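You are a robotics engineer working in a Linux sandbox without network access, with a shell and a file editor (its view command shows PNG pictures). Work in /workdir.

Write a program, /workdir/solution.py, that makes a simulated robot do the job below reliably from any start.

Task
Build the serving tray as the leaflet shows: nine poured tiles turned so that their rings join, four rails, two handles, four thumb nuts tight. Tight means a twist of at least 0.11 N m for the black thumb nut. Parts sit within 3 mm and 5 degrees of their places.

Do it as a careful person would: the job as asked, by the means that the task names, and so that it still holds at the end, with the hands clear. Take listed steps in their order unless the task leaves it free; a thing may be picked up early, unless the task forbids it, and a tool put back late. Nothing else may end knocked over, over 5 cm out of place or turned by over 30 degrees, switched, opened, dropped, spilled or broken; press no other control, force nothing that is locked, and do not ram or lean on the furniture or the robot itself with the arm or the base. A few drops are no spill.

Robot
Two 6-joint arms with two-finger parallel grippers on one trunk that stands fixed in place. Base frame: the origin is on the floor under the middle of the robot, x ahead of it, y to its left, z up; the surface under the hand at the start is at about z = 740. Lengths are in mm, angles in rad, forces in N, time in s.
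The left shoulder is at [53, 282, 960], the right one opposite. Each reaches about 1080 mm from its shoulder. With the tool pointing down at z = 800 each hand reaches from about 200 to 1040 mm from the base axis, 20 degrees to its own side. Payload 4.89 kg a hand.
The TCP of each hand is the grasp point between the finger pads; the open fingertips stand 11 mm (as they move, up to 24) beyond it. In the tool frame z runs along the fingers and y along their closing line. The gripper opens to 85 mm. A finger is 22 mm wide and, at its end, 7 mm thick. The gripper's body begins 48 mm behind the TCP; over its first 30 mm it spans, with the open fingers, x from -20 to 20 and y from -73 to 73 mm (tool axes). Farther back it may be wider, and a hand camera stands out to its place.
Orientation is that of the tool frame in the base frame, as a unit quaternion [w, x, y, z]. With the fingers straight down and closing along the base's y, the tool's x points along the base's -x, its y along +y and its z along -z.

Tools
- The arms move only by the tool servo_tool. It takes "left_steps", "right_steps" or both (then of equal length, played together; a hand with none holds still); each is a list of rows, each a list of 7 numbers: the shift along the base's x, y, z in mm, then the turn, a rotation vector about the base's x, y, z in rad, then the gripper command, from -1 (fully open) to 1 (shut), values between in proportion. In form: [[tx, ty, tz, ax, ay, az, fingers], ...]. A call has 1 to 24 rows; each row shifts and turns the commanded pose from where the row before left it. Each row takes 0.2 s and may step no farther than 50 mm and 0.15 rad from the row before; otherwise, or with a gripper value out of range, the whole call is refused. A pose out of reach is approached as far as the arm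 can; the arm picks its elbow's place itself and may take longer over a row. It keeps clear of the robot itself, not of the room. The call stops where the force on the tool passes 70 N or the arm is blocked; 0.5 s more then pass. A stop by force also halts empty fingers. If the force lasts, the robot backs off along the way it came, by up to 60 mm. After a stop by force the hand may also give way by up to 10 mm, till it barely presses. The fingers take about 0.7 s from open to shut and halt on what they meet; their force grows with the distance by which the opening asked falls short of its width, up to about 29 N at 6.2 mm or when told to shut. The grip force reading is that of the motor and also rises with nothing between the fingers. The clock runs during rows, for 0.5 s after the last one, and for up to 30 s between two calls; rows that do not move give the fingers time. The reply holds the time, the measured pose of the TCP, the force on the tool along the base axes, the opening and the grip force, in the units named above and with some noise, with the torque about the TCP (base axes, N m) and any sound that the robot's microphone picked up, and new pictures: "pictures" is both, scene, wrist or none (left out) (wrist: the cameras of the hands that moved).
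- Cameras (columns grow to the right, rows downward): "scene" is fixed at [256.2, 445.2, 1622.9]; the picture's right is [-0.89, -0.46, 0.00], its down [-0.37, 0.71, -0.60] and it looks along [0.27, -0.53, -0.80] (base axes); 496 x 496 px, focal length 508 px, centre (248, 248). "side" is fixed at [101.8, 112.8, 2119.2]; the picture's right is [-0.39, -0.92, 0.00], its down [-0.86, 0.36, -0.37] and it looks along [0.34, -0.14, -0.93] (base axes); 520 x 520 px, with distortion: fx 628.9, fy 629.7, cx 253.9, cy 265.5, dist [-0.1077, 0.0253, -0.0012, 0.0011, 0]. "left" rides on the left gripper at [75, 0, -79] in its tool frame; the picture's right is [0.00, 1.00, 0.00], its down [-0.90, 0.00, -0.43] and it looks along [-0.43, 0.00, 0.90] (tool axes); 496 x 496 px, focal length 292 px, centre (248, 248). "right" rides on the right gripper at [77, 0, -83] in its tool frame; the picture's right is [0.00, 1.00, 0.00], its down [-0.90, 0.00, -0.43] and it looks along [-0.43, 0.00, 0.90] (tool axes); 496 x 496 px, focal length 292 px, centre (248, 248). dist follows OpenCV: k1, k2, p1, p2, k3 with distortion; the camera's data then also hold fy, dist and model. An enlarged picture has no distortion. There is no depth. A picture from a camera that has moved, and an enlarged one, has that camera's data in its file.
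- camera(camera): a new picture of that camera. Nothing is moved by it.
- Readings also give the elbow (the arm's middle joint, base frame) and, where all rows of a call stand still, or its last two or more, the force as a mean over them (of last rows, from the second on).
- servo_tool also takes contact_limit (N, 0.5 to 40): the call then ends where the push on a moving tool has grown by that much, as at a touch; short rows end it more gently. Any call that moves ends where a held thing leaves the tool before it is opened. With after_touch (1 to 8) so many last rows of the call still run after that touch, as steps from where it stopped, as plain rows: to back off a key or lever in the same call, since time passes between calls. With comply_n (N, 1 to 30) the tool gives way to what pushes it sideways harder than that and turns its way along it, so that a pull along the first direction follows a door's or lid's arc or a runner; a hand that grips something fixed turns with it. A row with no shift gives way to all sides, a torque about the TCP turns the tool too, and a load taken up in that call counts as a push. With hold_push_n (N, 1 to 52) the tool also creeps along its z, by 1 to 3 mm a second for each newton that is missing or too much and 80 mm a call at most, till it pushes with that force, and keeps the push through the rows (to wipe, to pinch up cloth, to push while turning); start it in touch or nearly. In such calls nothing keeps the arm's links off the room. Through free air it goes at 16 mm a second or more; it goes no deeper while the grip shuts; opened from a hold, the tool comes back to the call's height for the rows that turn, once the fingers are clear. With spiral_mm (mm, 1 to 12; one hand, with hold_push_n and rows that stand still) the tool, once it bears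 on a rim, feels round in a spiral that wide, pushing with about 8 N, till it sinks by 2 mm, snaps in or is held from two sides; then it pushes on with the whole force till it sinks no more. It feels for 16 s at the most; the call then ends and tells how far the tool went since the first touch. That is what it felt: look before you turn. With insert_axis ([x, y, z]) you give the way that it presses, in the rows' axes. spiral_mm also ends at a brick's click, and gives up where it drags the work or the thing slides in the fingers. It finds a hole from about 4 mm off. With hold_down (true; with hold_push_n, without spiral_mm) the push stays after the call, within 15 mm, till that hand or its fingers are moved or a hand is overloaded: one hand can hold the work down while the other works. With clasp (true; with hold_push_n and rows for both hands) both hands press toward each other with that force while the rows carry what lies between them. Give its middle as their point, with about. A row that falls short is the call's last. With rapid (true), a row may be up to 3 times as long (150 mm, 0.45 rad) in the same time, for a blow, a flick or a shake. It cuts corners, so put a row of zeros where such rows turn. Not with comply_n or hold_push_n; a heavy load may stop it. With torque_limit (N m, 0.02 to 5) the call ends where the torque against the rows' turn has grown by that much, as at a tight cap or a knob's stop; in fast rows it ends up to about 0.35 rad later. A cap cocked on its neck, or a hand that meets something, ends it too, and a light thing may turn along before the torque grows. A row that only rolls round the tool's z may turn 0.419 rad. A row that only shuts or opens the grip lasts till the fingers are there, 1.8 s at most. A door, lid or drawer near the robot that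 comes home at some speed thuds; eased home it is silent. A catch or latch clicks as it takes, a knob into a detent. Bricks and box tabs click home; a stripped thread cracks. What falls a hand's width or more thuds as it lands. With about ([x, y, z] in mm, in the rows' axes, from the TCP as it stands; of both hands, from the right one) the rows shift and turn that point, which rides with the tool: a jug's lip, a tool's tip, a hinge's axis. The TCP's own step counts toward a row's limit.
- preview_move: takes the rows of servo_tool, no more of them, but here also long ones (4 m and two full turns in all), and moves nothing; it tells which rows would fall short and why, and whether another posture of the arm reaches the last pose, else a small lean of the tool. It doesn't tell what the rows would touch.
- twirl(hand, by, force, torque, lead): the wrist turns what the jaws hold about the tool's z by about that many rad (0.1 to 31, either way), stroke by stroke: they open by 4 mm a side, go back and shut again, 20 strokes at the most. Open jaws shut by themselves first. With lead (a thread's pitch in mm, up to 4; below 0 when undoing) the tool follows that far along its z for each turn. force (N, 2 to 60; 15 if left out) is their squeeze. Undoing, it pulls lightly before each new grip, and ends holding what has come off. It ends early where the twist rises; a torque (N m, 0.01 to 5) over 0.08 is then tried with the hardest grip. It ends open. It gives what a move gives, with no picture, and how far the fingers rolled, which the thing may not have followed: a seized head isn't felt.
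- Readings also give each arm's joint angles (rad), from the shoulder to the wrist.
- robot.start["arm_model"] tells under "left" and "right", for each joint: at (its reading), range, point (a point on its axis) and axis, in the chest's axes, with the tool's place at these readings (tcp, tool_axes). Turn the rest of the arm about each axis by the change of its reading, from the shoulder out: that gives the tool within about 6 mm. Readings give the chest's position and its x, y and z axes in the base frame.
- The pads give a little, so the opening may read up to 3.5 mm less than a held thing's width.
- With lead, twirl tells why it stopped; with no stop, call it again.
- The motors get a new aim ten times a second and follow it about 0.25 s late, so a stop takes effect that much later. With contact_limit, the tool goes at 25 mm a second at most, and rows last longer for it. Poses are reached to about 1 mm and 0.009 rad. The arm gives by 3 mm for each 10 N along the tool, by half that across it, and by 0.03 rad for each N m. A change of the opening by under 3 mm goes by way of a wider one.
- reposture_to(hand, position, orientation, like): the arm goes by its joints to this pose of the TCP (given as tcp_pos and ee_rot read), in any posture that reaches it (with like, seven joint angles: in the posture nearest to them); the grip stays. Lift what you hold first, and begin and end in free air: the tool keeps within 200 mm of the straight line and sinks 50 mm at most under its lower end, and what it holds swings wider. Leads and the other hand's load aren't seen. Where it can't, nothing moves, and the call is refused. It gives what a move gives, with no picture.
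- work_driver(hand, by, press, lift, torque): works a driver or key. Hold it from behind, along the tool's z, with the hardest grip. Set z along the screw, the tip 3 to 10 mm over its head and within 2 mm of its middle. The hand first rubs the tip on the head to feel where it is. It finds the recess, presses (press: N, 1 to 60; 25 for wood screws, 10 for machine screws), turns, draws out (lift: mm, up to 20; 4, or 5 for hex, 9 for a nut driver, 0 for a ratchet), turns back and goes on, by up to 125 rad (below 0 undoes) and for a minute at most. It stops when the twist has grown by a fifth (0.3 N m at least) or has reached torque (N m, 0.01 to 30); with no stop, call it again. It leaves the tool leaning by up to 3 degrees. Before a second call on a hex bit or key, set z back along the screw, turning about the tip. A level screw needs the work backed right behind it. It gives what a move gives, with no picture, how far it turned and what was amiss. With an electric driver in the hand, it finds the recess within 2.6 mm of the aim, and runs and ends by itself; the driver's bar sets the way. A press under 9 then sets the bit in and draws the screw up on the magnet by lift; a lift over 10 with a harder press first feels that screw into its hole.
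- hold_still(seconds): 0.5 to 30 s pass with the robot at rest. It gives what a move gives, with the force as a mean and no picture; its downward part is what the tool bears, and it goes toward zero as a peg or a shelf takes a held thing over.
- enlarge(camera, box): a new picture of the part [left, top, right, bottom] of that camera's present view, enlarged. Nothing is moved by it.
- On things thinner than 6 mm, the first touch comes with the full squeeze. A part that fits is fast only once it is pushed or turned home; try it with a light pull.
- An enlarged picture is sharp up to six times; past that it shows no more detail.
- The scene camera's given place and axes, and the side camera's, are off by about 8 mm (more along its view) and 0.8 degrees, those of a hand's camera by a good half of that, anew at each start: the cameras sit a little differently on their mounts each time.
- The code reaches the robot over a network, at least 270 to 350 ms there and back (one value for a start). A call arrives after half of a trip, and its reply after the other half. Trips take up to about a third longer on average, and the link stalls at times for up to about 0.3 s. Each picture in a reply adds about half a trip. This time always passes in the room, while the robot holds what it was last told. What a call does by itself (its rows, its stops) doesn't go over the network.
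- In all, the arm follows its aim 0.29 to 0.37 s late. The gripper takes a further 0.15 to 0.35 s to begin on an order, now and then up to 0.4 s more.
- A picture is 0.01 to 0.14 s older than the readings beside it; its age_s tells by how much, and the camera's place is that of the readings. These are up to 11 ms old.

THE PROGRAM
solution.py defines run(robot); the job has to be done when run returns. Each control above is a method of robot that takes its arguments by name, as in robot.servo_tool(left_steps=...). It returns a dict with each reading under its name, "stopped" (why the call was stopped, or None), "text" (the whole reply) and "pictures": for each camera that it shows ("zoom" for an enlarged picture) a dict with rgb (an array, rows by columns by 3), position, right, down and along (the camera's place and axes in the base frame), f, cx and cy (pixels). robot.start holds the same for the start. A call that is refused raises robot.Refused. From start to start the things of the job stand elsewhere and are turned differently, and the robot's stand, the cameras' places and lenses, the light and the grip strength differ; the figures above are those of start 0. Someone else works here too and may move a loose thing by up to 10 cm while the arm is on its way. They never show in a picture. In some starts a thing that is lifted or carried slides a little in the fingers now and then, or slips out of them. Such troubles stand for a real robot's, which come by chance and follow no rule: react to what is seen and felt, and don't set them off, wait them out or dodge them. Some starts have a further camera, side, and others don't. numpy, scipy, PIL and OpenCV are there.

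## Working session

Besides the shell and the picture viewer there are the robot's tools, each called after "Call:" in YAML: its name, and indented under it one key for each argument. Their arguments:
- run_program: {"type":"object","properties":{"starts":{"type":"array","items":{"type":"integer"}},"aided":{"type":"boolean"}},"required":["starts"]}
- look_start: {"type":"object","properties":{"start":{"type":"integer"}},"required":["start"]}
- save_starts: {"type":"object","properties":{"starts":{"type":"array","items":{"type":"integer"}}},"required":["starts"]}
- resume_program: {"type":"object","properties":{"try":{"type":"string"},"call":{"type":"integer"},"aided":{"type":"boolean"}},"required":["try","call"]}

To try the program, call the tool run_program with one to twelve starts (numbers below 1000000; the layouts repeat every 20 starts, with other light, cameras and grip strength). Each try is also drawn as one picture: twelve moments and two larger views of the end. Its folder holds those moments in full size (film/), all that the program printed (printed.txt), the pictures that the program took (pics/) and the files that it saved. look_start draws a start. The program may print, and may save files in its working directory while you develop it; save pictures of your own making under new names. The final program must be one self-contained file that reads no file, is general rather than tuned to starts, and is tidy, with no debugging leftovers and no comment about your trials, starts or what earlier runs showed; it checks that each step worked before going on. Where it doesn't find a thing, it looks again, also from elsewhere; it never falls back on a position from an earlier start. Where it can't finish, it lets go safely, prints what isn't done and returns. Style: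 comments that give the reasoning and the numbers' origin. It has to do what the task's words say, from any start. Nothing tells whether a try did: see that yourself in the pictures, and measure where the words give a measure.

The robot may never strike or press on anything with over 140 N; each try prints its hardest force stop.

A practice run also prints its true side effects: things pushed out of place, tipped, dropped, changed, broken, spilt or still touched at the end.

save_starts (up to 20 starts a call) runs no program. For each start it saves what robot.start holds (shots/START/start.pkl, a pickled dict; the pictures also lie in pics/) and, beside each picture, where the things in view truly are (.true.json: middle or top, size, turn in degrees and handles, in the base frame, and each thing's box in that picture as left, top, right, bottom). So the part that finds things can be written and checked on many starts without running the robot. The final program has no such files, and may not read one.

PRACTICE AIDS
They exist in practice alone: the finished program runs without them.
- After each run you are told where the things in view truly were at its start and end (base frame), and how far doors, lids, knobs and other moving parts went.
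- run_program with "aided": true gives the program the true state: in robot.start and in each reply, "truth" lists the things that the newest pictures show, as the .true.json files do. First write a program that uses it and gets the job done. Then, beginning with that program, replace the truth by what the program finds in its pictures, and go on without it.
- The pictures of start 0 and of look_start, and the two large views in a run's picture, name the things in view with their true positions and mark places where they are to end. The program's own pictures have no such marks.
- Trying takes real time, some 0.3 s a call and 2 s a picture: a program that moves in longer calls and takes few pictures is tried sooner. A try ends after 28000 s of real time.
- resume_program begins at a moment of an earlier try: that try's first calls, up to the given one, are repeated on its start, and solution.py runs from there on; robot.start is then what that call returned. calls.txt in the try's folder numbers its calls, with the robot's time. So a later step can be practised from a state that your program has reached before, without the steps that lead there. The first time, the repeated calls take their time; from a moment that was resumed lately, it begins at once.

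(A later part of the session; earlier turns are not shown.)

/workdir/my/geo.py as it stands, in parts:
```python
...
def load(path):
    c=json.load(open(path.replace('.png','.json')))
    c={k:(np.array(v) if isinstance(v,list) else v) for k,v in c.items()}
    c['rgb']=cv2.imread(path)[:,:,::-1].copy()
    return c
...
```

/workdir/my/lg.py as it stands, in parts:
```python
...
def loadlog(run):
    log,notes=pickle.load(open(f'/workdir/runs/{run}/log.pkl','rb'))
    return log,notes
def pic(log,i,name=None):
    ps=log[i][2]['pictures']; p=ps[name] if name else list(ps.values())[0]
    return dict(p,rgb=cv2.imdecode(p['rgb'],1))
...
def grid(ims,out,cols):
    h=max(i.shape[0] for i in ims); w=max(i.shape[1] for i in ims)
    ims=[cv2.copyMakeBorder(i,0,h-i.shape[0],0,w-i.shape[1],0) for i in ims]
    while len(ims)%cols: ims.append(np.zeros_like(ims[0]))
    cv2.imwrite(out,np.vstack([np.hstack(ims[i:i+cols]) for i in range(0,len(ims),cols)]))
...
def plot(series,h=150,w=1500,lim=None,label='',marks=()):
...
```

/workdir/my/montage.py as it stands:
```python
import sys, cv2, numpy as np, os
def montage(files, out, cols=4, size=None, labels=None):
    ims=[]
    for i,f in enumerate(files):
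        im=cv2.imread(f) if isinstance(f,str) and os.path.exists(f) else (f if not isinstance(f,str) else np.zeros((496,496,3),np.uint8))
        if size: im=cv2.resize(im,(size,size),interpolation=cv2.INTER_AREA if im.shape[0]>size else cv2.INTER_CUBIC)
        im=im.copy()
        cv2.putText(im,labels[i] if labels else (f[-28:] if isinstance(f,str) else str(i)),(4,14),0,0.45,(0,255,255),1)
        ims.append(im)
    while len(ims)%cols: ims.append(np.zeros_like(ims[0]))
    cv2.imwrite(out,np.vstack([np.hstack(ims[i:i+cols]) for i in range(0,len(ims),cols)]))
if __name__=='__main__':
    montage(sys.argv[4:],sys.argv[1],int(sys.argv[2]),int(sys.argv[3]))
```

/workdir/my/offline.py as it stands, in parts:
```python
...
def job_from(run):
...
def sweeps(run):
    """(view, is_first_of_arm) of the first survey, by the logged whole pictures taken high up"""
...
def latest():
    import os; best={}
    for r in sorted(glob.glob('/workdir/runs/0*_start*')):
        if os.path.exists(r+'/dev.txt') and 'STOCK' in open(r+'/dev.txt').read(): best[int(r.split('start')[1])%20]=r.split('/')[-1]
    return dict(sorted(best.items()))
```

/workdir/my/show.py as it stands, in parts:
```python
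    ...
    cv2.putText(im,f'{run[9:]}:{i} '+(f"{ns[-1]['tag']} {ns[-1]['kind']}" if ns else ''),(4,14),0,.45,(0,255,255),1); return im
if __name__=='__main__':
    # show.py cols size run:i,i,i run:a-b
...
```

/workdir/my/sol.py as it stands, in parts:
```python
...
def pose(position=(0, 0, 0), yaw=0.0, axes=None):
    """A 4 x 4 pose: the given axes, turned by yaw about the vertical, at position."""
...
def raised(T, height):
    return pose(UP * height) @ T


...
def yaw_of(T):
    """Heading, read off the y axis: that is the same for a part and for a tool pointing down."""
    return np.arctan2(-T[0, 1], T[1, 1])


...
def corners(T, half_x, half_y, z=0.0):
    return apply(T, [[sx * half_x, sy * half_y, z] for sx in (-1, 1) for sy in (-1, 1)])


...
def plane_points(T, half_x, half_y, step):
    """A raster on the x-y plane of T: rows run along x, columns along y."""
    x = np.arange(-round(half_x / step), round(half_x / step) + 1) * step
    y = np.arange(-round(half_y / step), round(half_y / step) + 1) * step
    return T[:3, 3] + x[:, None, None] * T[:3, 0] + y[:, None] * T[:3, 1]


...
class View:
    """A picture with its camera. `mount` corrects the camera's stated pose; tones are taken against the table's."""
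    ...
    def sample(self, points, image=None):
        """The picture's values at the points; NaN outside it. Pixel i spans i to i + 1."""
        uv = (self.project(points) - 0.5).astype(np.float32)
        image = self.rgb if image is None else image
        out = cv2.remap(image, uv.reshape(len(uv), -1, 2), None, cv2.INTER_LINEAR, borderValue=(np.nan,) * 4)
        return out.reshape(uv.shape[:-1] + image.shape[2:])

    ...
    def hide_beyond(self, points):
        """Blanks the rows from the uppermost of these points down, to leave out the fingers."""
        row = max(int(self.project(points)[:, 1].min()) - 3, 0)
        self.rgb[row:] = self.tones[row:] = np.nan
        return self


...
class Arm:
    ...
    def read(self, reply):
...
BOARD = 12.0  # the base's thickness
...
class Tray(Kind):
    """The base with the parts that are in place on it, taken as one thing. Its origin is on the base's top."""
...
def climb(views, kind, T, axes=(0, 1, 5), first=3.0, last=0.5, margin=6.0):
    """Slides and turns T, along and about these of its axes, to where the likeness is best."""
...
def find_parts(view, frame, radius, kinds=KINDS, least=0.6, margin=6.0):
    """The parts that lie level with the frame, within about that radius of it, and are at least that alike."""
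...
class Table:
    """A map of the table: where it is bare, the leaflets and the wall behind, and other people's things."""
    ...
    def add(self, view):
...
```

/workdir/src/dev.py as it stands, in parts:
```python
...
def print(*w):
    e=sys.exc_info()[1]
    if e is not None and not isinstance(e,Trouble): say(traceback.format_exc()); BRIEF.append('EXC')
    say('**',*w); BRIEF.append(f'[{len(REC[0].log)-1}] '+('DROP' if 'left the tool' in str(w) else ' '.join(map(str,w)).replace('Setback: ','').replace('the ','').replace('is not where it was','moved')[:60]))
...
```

```bash
cd /workdir && for s in 101 102 104 107 108 111 113 114 116 117 118 119; do echo "=== $s"; grep STOCK runs/027_start$s/dev.txt | cut -c1-360; done
```

```text
=== 101
[62 165s] STOCK base [601.12  70.31 752.  ] 2.7 foot 801.0 {'middle tile': [0.91], 'edge tile': [0.94, 0.94, 0.93, 0.93], 'corner tile': [0.93, 0.92, 0.92, 0.87], 'lower rail': [0.91, 0.9], 'upper rail': [0.87, 0.83], 'handle': [0.92, 0.88], 'thumb nut': [0.96, 0.95, 0.94, 0.94]}
=== 102
=== 104
[57 150s] STOCK base [662.     0.16 751.69] 4.0 foot 459.0 {'middle tile': [], 'edge tile': [], 'corner tile': [], 'lower rail': [0.89, 0.88], 'upper rail': [0.84, 0.81], 'handle': [], 'thumb nut': [0.92]}
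=== 107
[62 162s] STOCK base [586.24  20.58 752.02] -0.1 foot 801.0 {'middle tile': [0.85], 'edge tile': [0.92, 0.92, 0.91], 'corner tile': [0.92, 0.91, 0.91, 0.9], 'lower rail': [0.9, 0.9, 0.84], 'upper rail': [0.83], 'handle': [0.91, 0.9], 'thumb nut': [0.96, 0.94, 0.94, 0.93]}
=== 108
[62 162s] STOCK base [605.6  -68.14 752.39] -2.4 foot 792.0 {'middle tile': [0.88], 'edge tile': [0.93, 0.93, 0.93, 0.92], 'corner tile': [0.92, 0.91, 0.91, 0.9], 'lower rail': [0.86], 'upper rail': [0.88, 0.85, 0.79], 'handle': [0.93, 0.91], 'thumb nut': [0.95, 0.95, 0.94, 0.93]}
=== 111
[64 171s] STOCK base [655.26 -74.69 752.09] 2.1 foot 852.0 {'middle tile': [0.85], 'edge tile': [0.93, 0.92, 0.92, 0.92], 'corner tile': [0.91, 0.91, 0.9, 0.86], 'lower rail': [0.88, 0.87], 'upper rail': [0.8, 0.78], 'handle': [0.91, 0.88], 'thumb nut': [0.94, 0.94, 0.93, 0.9]}
=== 113
[62 169s] STOCK base [603.09  31.55 752.2 ] -1.6 foot 801.0 {'middle tile': [0.91], 'edge tile': [0.94, 0.93, 0.93, 0.93], 'corner tile': [0.93, 0.92, 0.92, 0.92], 'lower rail': [0.9, 0.88, 0.88], 'upper rail': [0.77], 'handle': [0.92, 0.92], 'thumb nut': [0.97, 0.96, 0.95, 0.95]}
=== 114
[57 147s] STOCK base [673.02 -12.03 752.19] -1.6 foot 456.0 {'middle tile': [], 'edge tile': [], 'corner tile': [0.91], 'lower rail': [0.88], 'upper rail': [0.75, 0.74], 'handle': [], 'thumb nut': []}
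=== 116
[66 170s] STOCK base [553.3   40.3  752.49] 4.5 foot 798.0 {'middle tile': [0.85], 'edge tile': [0.91, 0.9, 0.9, 0.87], 'corner tile': [0.88, 0.88, 0.88, 0.87], 'lower rail': [0.9, 0.87, 0.83], 'upper rail': [0.85], 'handle': [0.91, 0.89], 'thumb nut': [0.95, 0.93, 0.9, 0.87]}
=== 117
[64 168s] STOCK base [716.    31.02 752.34] 1.2 foot 900.0 {'middle tile': [0.9], 'edge tile': [0.94, 0.93, 0.93], 'corner tile': [0.92, 0.92, 0.91, 0.9], 'lower rail': [0.9, 0.89], 'upper rail': [0.86, 0.79], 'handle': [0.93, 0.92], 'thumb nut': [0.96, 0.96, 0.93, 0.87]}
=== 118
[62 163s] STOCK base [619.58  34.46 751.98] 2.2 foot 789.0 {'middle tile': [0.87], 'edge tile': [0.93, 0.93, 0.92, 0.92], 'corner tile': [0.92, 0.92, 0.92, 0.91], 'lower rail': [0.9, 0.85], 'upper rail': [0.87, 0.77], 'handle': [0.93, 0.9], 'thumb nut': [0.96, 0.96, 0.96, 0.95]}
=== 119
[64 168s] STOCK base [645.24 137.36 752.03] 1.9 foot 843.0 {'middle tile': [0.87], 'edge tile': [0.92, 0.92, 0.92, 0.9], 'corner tile': [0.91, 0.91, 0.91, 0.9], 'lower rail': [0.91, 0.89], 'upper rail': [0.85, 0.85], 'handle': [0.92, 0.86], 'thumb nut': [0.96, 0.95, 0.94, 0.93]}
```

View /workdir/my/o.png

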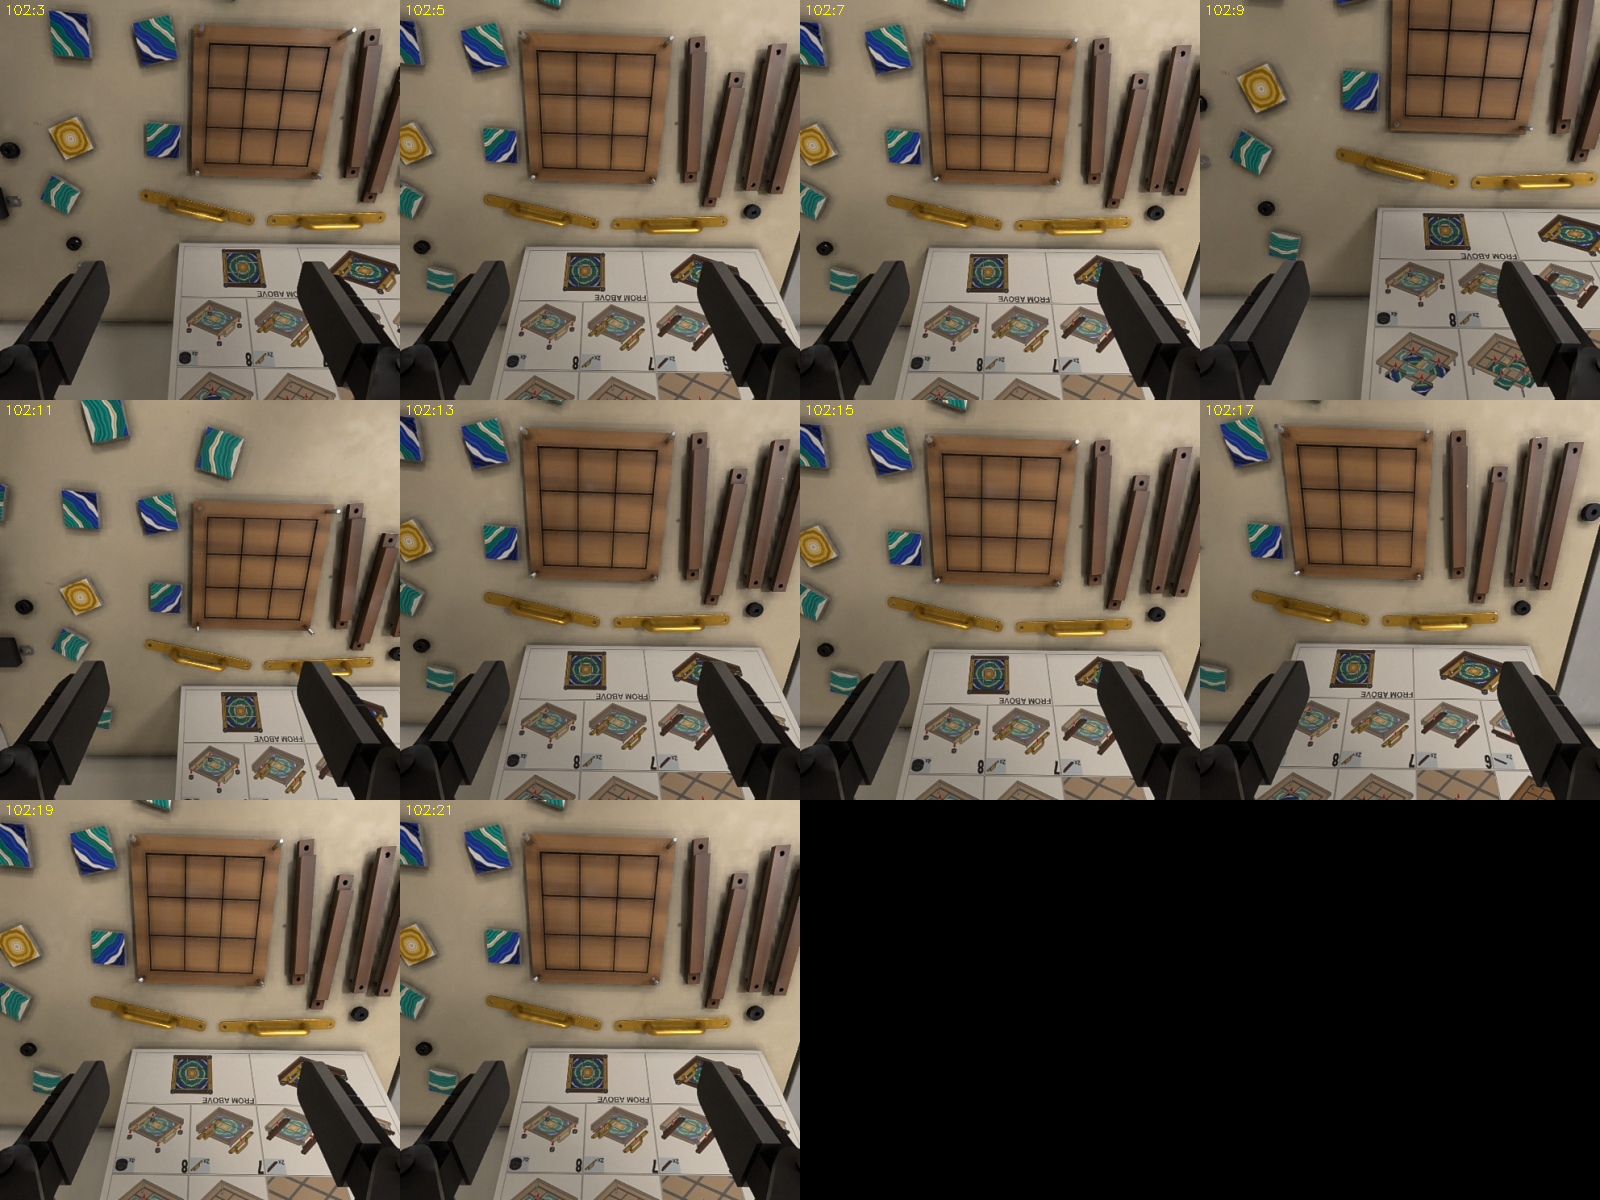

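```bash
cd /workdir/my && cat lg.py && cat > t1.py <<'E'
from offline import *
log,notes=loadlog('027_start102')
frame=pose([640,0,752])
for i in range(2,23):
    if not log[i][2].get('pictures'): last=log[i][2]; continue
    v=View(pic(log,i))
    w,x,y,z=last['left_ee_rot']; T=pose(last['left_tcp_pos'],axes=Rotation.from_quat([x,y,z,w]).as_matrix())
    v.hide_beyond(corners(T,12,42.5,11))
    f=find_parts(v,frame,300,[Tray()],0.3)
    print(i,T[:3,3].round(),[(p.T[:3,3].round(1).tolist(),round(np.degrees(yaw_of(p.T)),1),round(p.score,2)) for p in f])
    if f and i==5:
        for dz in (-20,-15,-10,-5,0,5,10,15,20):
            s,T=climb([v],Tray(),raised(f[0].T,dz)); print('   dz',dz,round(s,2))
E
python3 t1.py; grep -h "ribs calibrate 9" ../runs/02[3-7]*/dev.txt | sed 's/.*n //' | head -60
```

```text
import pickle, cv2, numpy as np, sys, glob
sys.path.insert(0,'/workdir/my')
from montage import montage
np.set_printoptions(precision=2, suppress=True, linewidth=200)
def loadlog(run):
    log,notes=pickle.load(open(f'/workdir/runs/{run}/log.pkl','rb'))
    return log,notes
def pic(log,i,name=None):
    ps=log[i][2]['pictures']; p=ps[name] if name else list(ps.values())[0]
    return dict(p,rgb=cv2.imdecode(p['rgb'],1))
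def bgr(a): return np.ascontiguousarray(np.clip(np.nan_to_num(a),0,255).astype(np.uint8)[:,:,::-1])
def ortho(view,T,hx,hy,step,grid=5,gain=1.3,label=''):
    from a_core import plane_points
    im=bgr(view.sample(plane_points(T,hx,hy,step))*gain)
    n0=round(hx/step); n1=round(hy/step); ov=im.copy()
    if grid:
        for k in np.arange(-int(hx/grid),int(hx/grid)+1)*grid:
            r=int(round(n0+k/step)); cv2.line(ov,(0,r),(im.shape[1],r),(255,255,0),1); cv2.putText(im,f'{k:g}',(2,r-2),0,.35,(255,255,0),1)
        for k in np.arange(-int(hy/grid),int(hy/grid)+1)*grid:
            c=int(round(n1+k/step)); cv2.line(ov,(c,0),(c,im.shape[0]),(255,255,0),1); cv2.putText(im,f'{k:g}',(c+2,im.shape[0]-3),0,.35,(255,255,0),1)
        im=cv2.addWeighted(im,.75,ov,.25,0)
    cv2.putText(im,label,(30,14),0,.45,(0,255,255),1)
    return im
def grid(ims,out,cols):
    h=max(i.shape[0] for i in ims); w=max(i.shape[1] for i in ims)
    ims=[cv2.copyMakeBorder(i,0,h-i.shape[0],0,w-i.shape[1],0) for i in ims]
    while len(ims)%cols: ims.append(np.zeros_like(ims[0]))
    cv2.imwrite(out,np.vstack([np.hstack(ims[i:i+cols]) for i in range(0,len(ims),cols)]))
sys.path.insert(0,'/workdir/src')
def plot(series,h=150,w=1500,lim=None,label='',marks=()):
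    im=np.full((h,w,3),255,np.uint8); series=[np.asarray(s,float) for s in series]
    lo,hi=lim or (min(s.min() for s in series),max(s.max() for s in series))
    Y=lambda v:(h-8-(np.asarray(v)-lo)/(hi-lo+1e-9)*(h-16)).astype(int); n=len(series[0]); X=(50+np.arange(n)*(w-60)/max(n-1,1)).astype(int)
    for v in np.linspace(lo,hi,5): cv2.line(im,(50,int(Y(v))),(w,int(Y(v))),(220,220,220),1); cv2.putText(im,f'{v:.3g}',(2,int(Y(v))+3),0,.35,(0,0,0),1)
    for i,t in marks: cv2.line(im,(X[i],0),(X[i],h),(200,200,0),1); cv2.putText(im,t,(X[i]+2,h-2),0,.4,(0,0,0),1)
    for s,c in zip(series,[(0,0,255),(0,150,0),(255,0,0),(0,0,0)]):
        p=np.stack([X,Y(s)],1).astype(np.int32); cv2.polylines(im,[p],False,c,1)
        for q in p: cv2.circle(im,tuple(map(int,q)),2,c,-1)
    cv2.putText(im,label,(60,12),0,.45,(0,0,0),1); return im
def tri(obs):
    A=np.zeros((3,3)); b=np.zeros(3)
    for v,uv in obs:
        r=v.rays(np.array(uv,float)); r/=np.linalg.norm(r); M=np.eye(3)-np.outer(r,r); A+=M; b+=M@v.eye
    return np.linalg.solve(A,b)
def survey(r):
    from a_core import View
    log,notes=loadlog(('008' if r<30 else '009')+f'_start{r}'); N=notes[-1]
    return [View(pic(log,n[2]),N[n[1]]) for n in notes[:-1] if n[0]=='survey'],N
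3 [ 706.    0. 1042.] [([632.8, 96.7, 752.0], -1.6, 0.34)]
5 [ 698.   97. 1042.] [([630.2, 92.3, 752.0], -1.6, 0.38)]
   dz -20 0.25
   dz -15 0.27
   dz -10 0.29
   dz -5 0.33
   dz 0 0.38
   dz 5 0.48
   dz 10 0.58
   dz 15 0.65
   dz 20 0.65
7 [ 696.   92. 1041.] [([631.0, 91.5, 752.0], -0.9, 0.37)]
9 [ 775.    0. 1041.] []
11 [ 615.    0. 1040.] [([635.8, 96.5, 752.0], -2.0, 0.39)]
13 [ 703.   95. 1040.] [([627.9, 90.9, 752.0], -0.3, 0.38)]
15 [ 695.   90. 1041.] [([629.4, 90.8, 752.0], -0.3, 0.37)]
17 [ 706.  150. 1042.] [([628.3, 84.9, 752.0], -2.9, 0.41)]
19 [ 696.   85. 1040.] [([631.0, 91.5, 752.0], -0.9, 0.37)]
21 [ 697.   93. 1041.] [([630.9, 90.0, 752.0], 0.1, 0.37)]
30 [-1.76 -0.52 -1.59  4.93 -8.6  -2.16]
29 [-6.93  1.48  1.88  3.69 -6.49  3.19]
30 [ 0.62 -0.37 -4.15  5.16  7.04  4.76]
31 [ -3.95  -0.02  -4.32  -1.19  -0.36 -10.77]
29 [ 4.52 -1.85  1.92  6.55 -1.42 -7.13]
29 [-3.46  0.71  0.79  6.43  0.59  6.75]
21 [-3.37 -1.76 10.28 -0.57  1.31 -1.18]
31 [ 2.85  2.78 -1.03  2.21 -1.03 -7.56]
29 [-3.39 -6.46 -1.12 -6.47  1.47  1.58]
31 [  3.59  -4.19 -12.64   4.43   1.07   3.98]
31 [ 4.3   3.4  -1.88  3.31 -3.39  3.8 ]
30 [-3.81  3.18  7.39  2.31  6.64 -0.38]
30 [ 2.6   2.    0.89  6.   -0.22  1.18]
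30 [-2.96  1.31  0.87  2.84 -3.57 -5.53]
33 [  5.27   2.55  -6.78  -2.18  -5.57 -10.02]
31 [-1.87  1.75  0.65 -2.84  2.13 -2.2 ]
28 [ 2.53 -1.72  9.85 -1.96 -2.66  0.08]
31 [-3.26  1.96 -0.3  -5.72 -4.15 -5.52]
32 [ 2.62  3.51 -1.8   2.98  6.2   0.91]
31 [ 6.02  1.68  4.16  1.14 -6.6   8.03]
30 [  0.92  -1.38  -6.05   2.39   2.52 -10.21]
31 [  1.6    0.27   1.22 -13.84  -1.49 -10.86]
28 [ 1.63 -4.51  6.12 12.74  1.53 -0.3 ]
30 [ 4.46 -5.53 -1.03 -1.63  1.78 -6.47]
29 [ 1.56 -2.21 -2.27  1.23 -0.7   1.09]
29 [  0.62   0.42   3.23   3.83  -0.47 -13.98]
29 [-5.97 -0.56 -9.08 -5.42 -4.11  1.52]
29 [ 1.18  3.84  6.61 -4.4  -1.36  3.27]
20 [0.21 4.16 4.64 0.55 0.18 5.44]
31 [ 2.86  0.16 -7.21 -5.13  0.21 -1.34]
26 [-0.7   6.13  8.14  4.42  0.06 -0.36]
29 [ 1.97 -1.35 -2.52 -0.33 -6.95 -2.88]
18 [ 2.28 -6.51  3.64  4.1   0.68 -1.96]
27 [-0.59 -5.46  4.69  9.43  7.07 -6.88]
28 [-1.78 -0.54  6.47 -6.5  -2.87 -0.78]
31 [  0.66   1.87   0.56 -10.9    0.97  -4.95]
31 [-2.76 -2.16 -7.15 -3.3  -3.36 12.88]
30 [ 4.63 -1.   -1.65 -3.04  9.16 -0.89]
24 [  4.74  -2.01  -1.79  -5.18 -15.   -10.64]
31 [-3.73  2.51 -1.22  7.32  2.24 -2.81]
29 [ 0.11 -1.63 -1.09  2.54  2.32  3.3 ]
32 [ 0.64  4.86 -2.95  1.12  6.67  2.33]
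31 [1.36 3.57 2.11 8.14 6.23 2.66]
31 [-1.04  2.9  -2.9  11.29  2.82 -1.5 ]
20 [-2.42 -0.27  4.54  3.57 -0.25 -4.24]
27 [-3.36  3.16 -4.24  0.92  2.37 -3.43]
```

```bash
cd /workdir/my && cat > t2.py <<'E'
from offline import *
def dm(job,scale=1.0):
    t=job.table; im=np.zeros(t.seen.shape+(3,),np.uint8); im[t.seen]=90; im[t.grey]=130; im[t.bare]=170; im[t.paper&~t.grey]=(200,120,0); im[t.outline<=0]=(0,0,200); im[t.clutter[0]<=0]=(0,0,120)
    im[int((t.foot-t.x[0])/3),:]=(0,255,0)
    im[int((t.foot-t.x[0])/3),t.boards]=(255,0,255)
    im=cv2.resize(im,None,fx=3*scale,fy=3*scale,interpolation=cv2.INTER_NEAREST)
    def poly(T,half,c): 
        p=corners(T,*half)[[0,1,3,2]]; cv2.polylines(im,[np.int32(np.c_[(p[:,1]-t.y[0]),(p[:,0]-t.x[0])]*scale)],True,c,1)
    poly(job.base,(101,101),(0,255,255))
    for p in job.loose: poly(p.T,p.kind.half,(0,120,0) if p.kind.cell else (0,0,0))
    return im[::-1,::-1].copy()
if __name__=='__main__':
    ims=[]
    for r in sys.argv[1:]:
        j=job_from(r); im=dm(j,0.55); cv2.putText(im,r,(4,14),0,.5,(0,255,255),1); ims.append(im)
    grid(ims,'o.png',2)
E
python3 t2.py 027_start104 027_start114 027_start107 027_start117 027_start116 027_start111
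```

```text
(no output)
```

View /workdir/my/o.png

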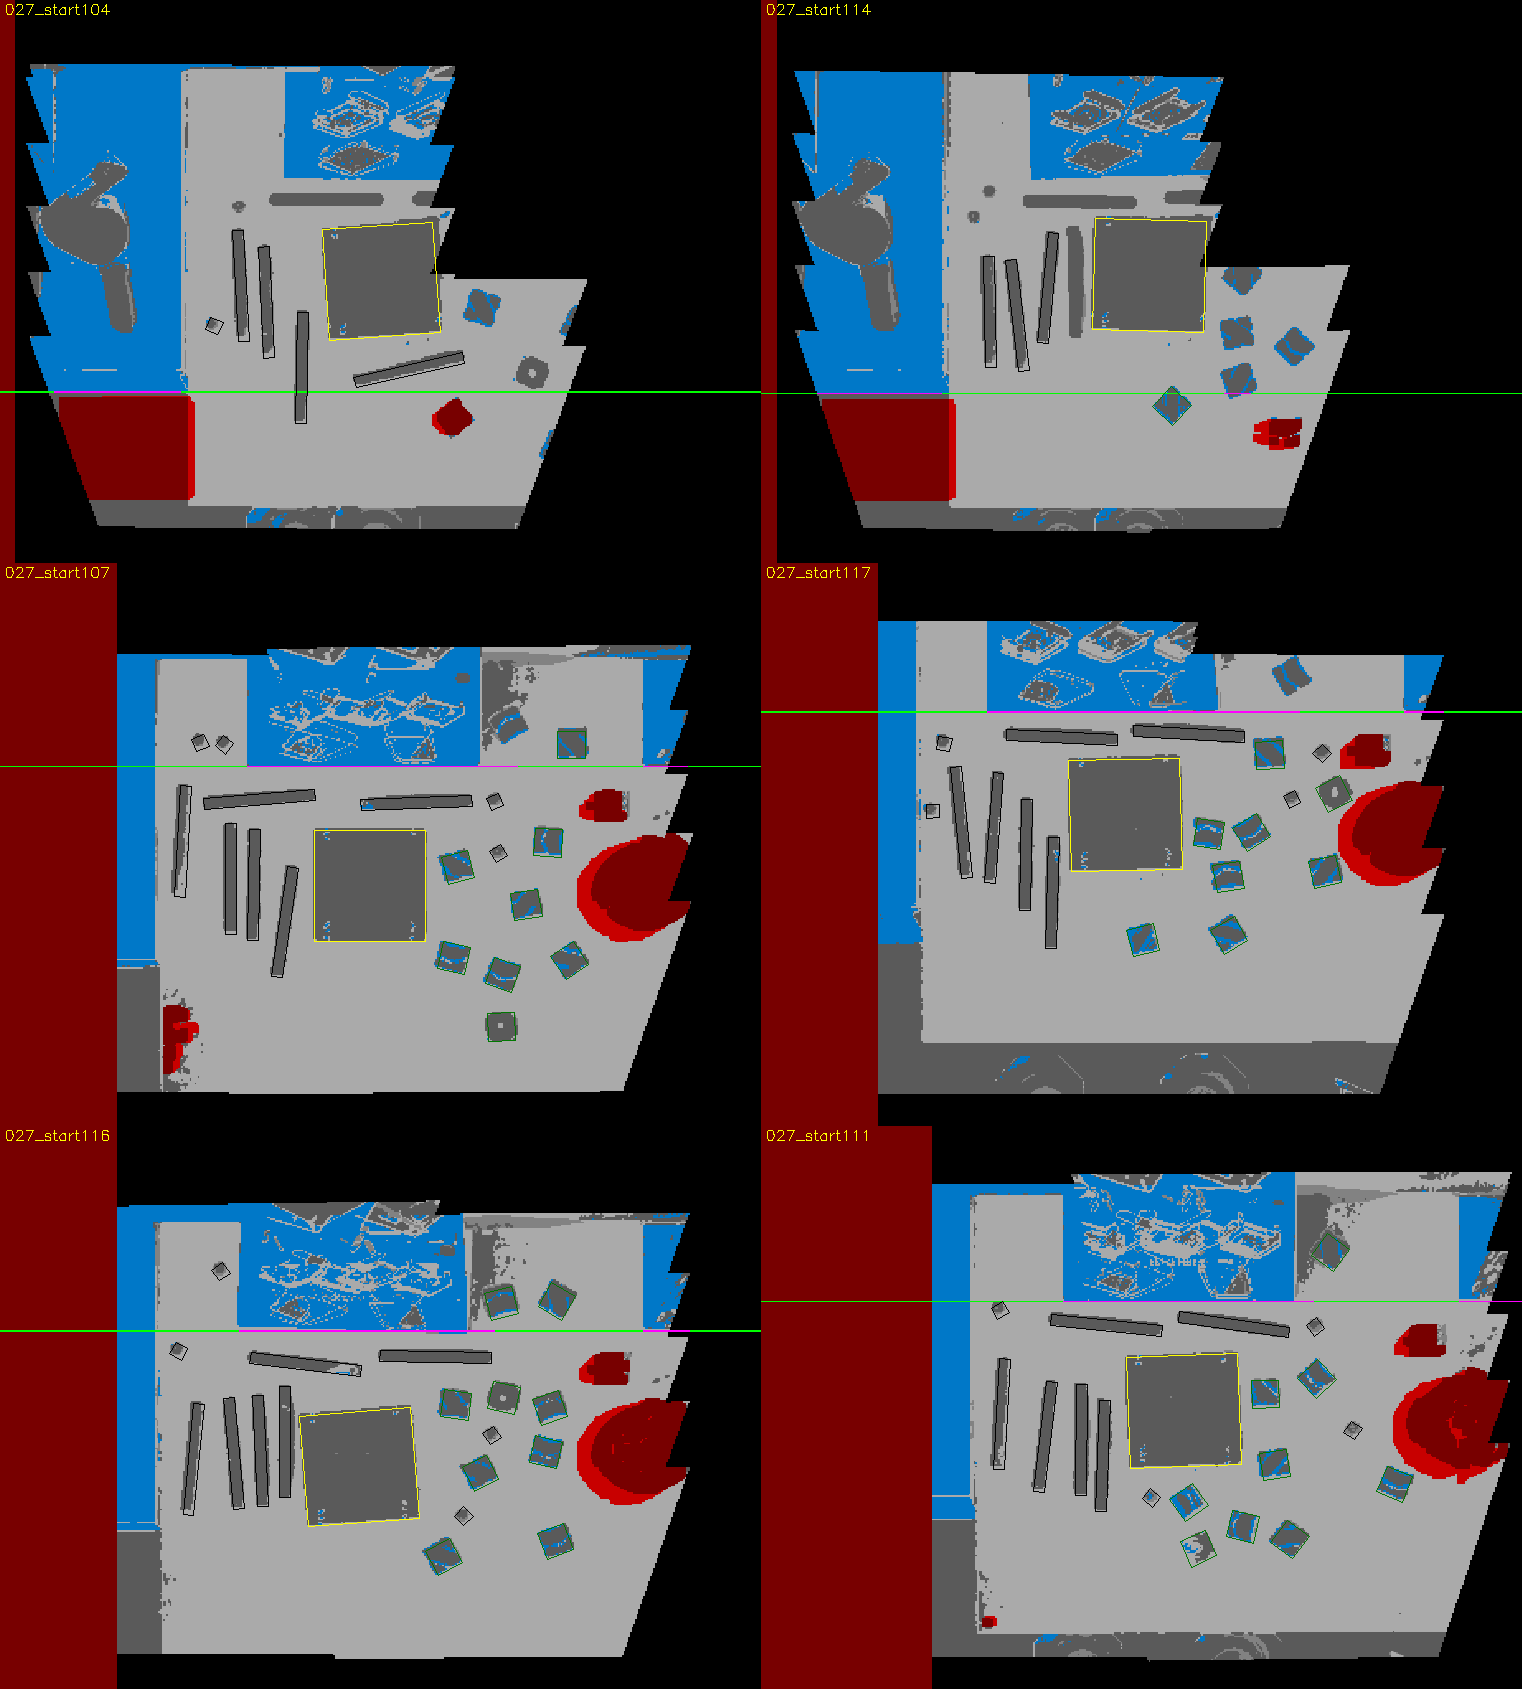

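```bash
cd /workdir/my && cat > t3.py <<'E'
from offline import *
import os
out={}
for r in sorted(glob.glob('/workdir/runs/0*_start*')):
    run=r.split('/')[-1]
    if not(os.path.exists(r+'/dev.txt') and 'STOCK' in open(r+'/dev.txt').read()): continue
    try:
        log,notes=loadlog(run); j=job_from(run); t=Table(j.table.z); tt=0; sw=[]
        for v,first in sweeps(run):
            if first:
                front = plane_points(pose([-150, 0, -BOARD]) @ j.base, 100, 200, 4)
                tt=np.nanmedian(v.sample(front, v.tones), axis=(0, 1))
            v.tones=v.tones-tt; t.add(v); sw.append((v,first))
        out[run]=dict(base=j.base,loose=[(p.kind.name,p.T,p.score) for p in j.loose],z=t.z,seen=t.seen,grey=t.grey,bare=t.bare,paper=t.paper,looks=t.looks,foot=j.table.foot,left=j.table.left)
    except Exception as e: print(run,'ERR',repr(e)[:80])
pickle.dump(out,open('maps.pkl','wb')); print(len(out),len({r.split('start')[1] for r in out}))
E
time python3 t3.py; nproc
```

```text
70 54
2
real	1m35.482s
user	1m25.172s
sys	0m7.641s
```

```bash
cd /workdir/my && cat > t4.py <<'E'
from offline import *
M=pickle.load(open('maps.pkl','rb'))
last={}
for r in M: last[r.split('start')[1]]=r
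ims=[]
for r in last.values():
    m=M[r]; t=Table(m['z'])
    if m['foot']<600: continue
    back=(t.x>m['foot']+10)&(t.x<m['foot']+150)
    seen=m['seen'][back].sum(0); paper=(m['paper']&~m['grey'])[back].sum(0)/np.maximum(seen,1); ng=(m['seen']&~m['grey'])[back].sum(0)/np.maximum(seen,1)
    i=np.searchsorted(t.y,m['left']); sl=slice(i+10,max(i-340,0),-1)
    ims.append(plot([paper[sl],ng[sl]],h=62,w=780,lim=(0,1),label=r))
grid(ims,'o.png',2)
E
python3 t4.py
```

```text
(no output)
```

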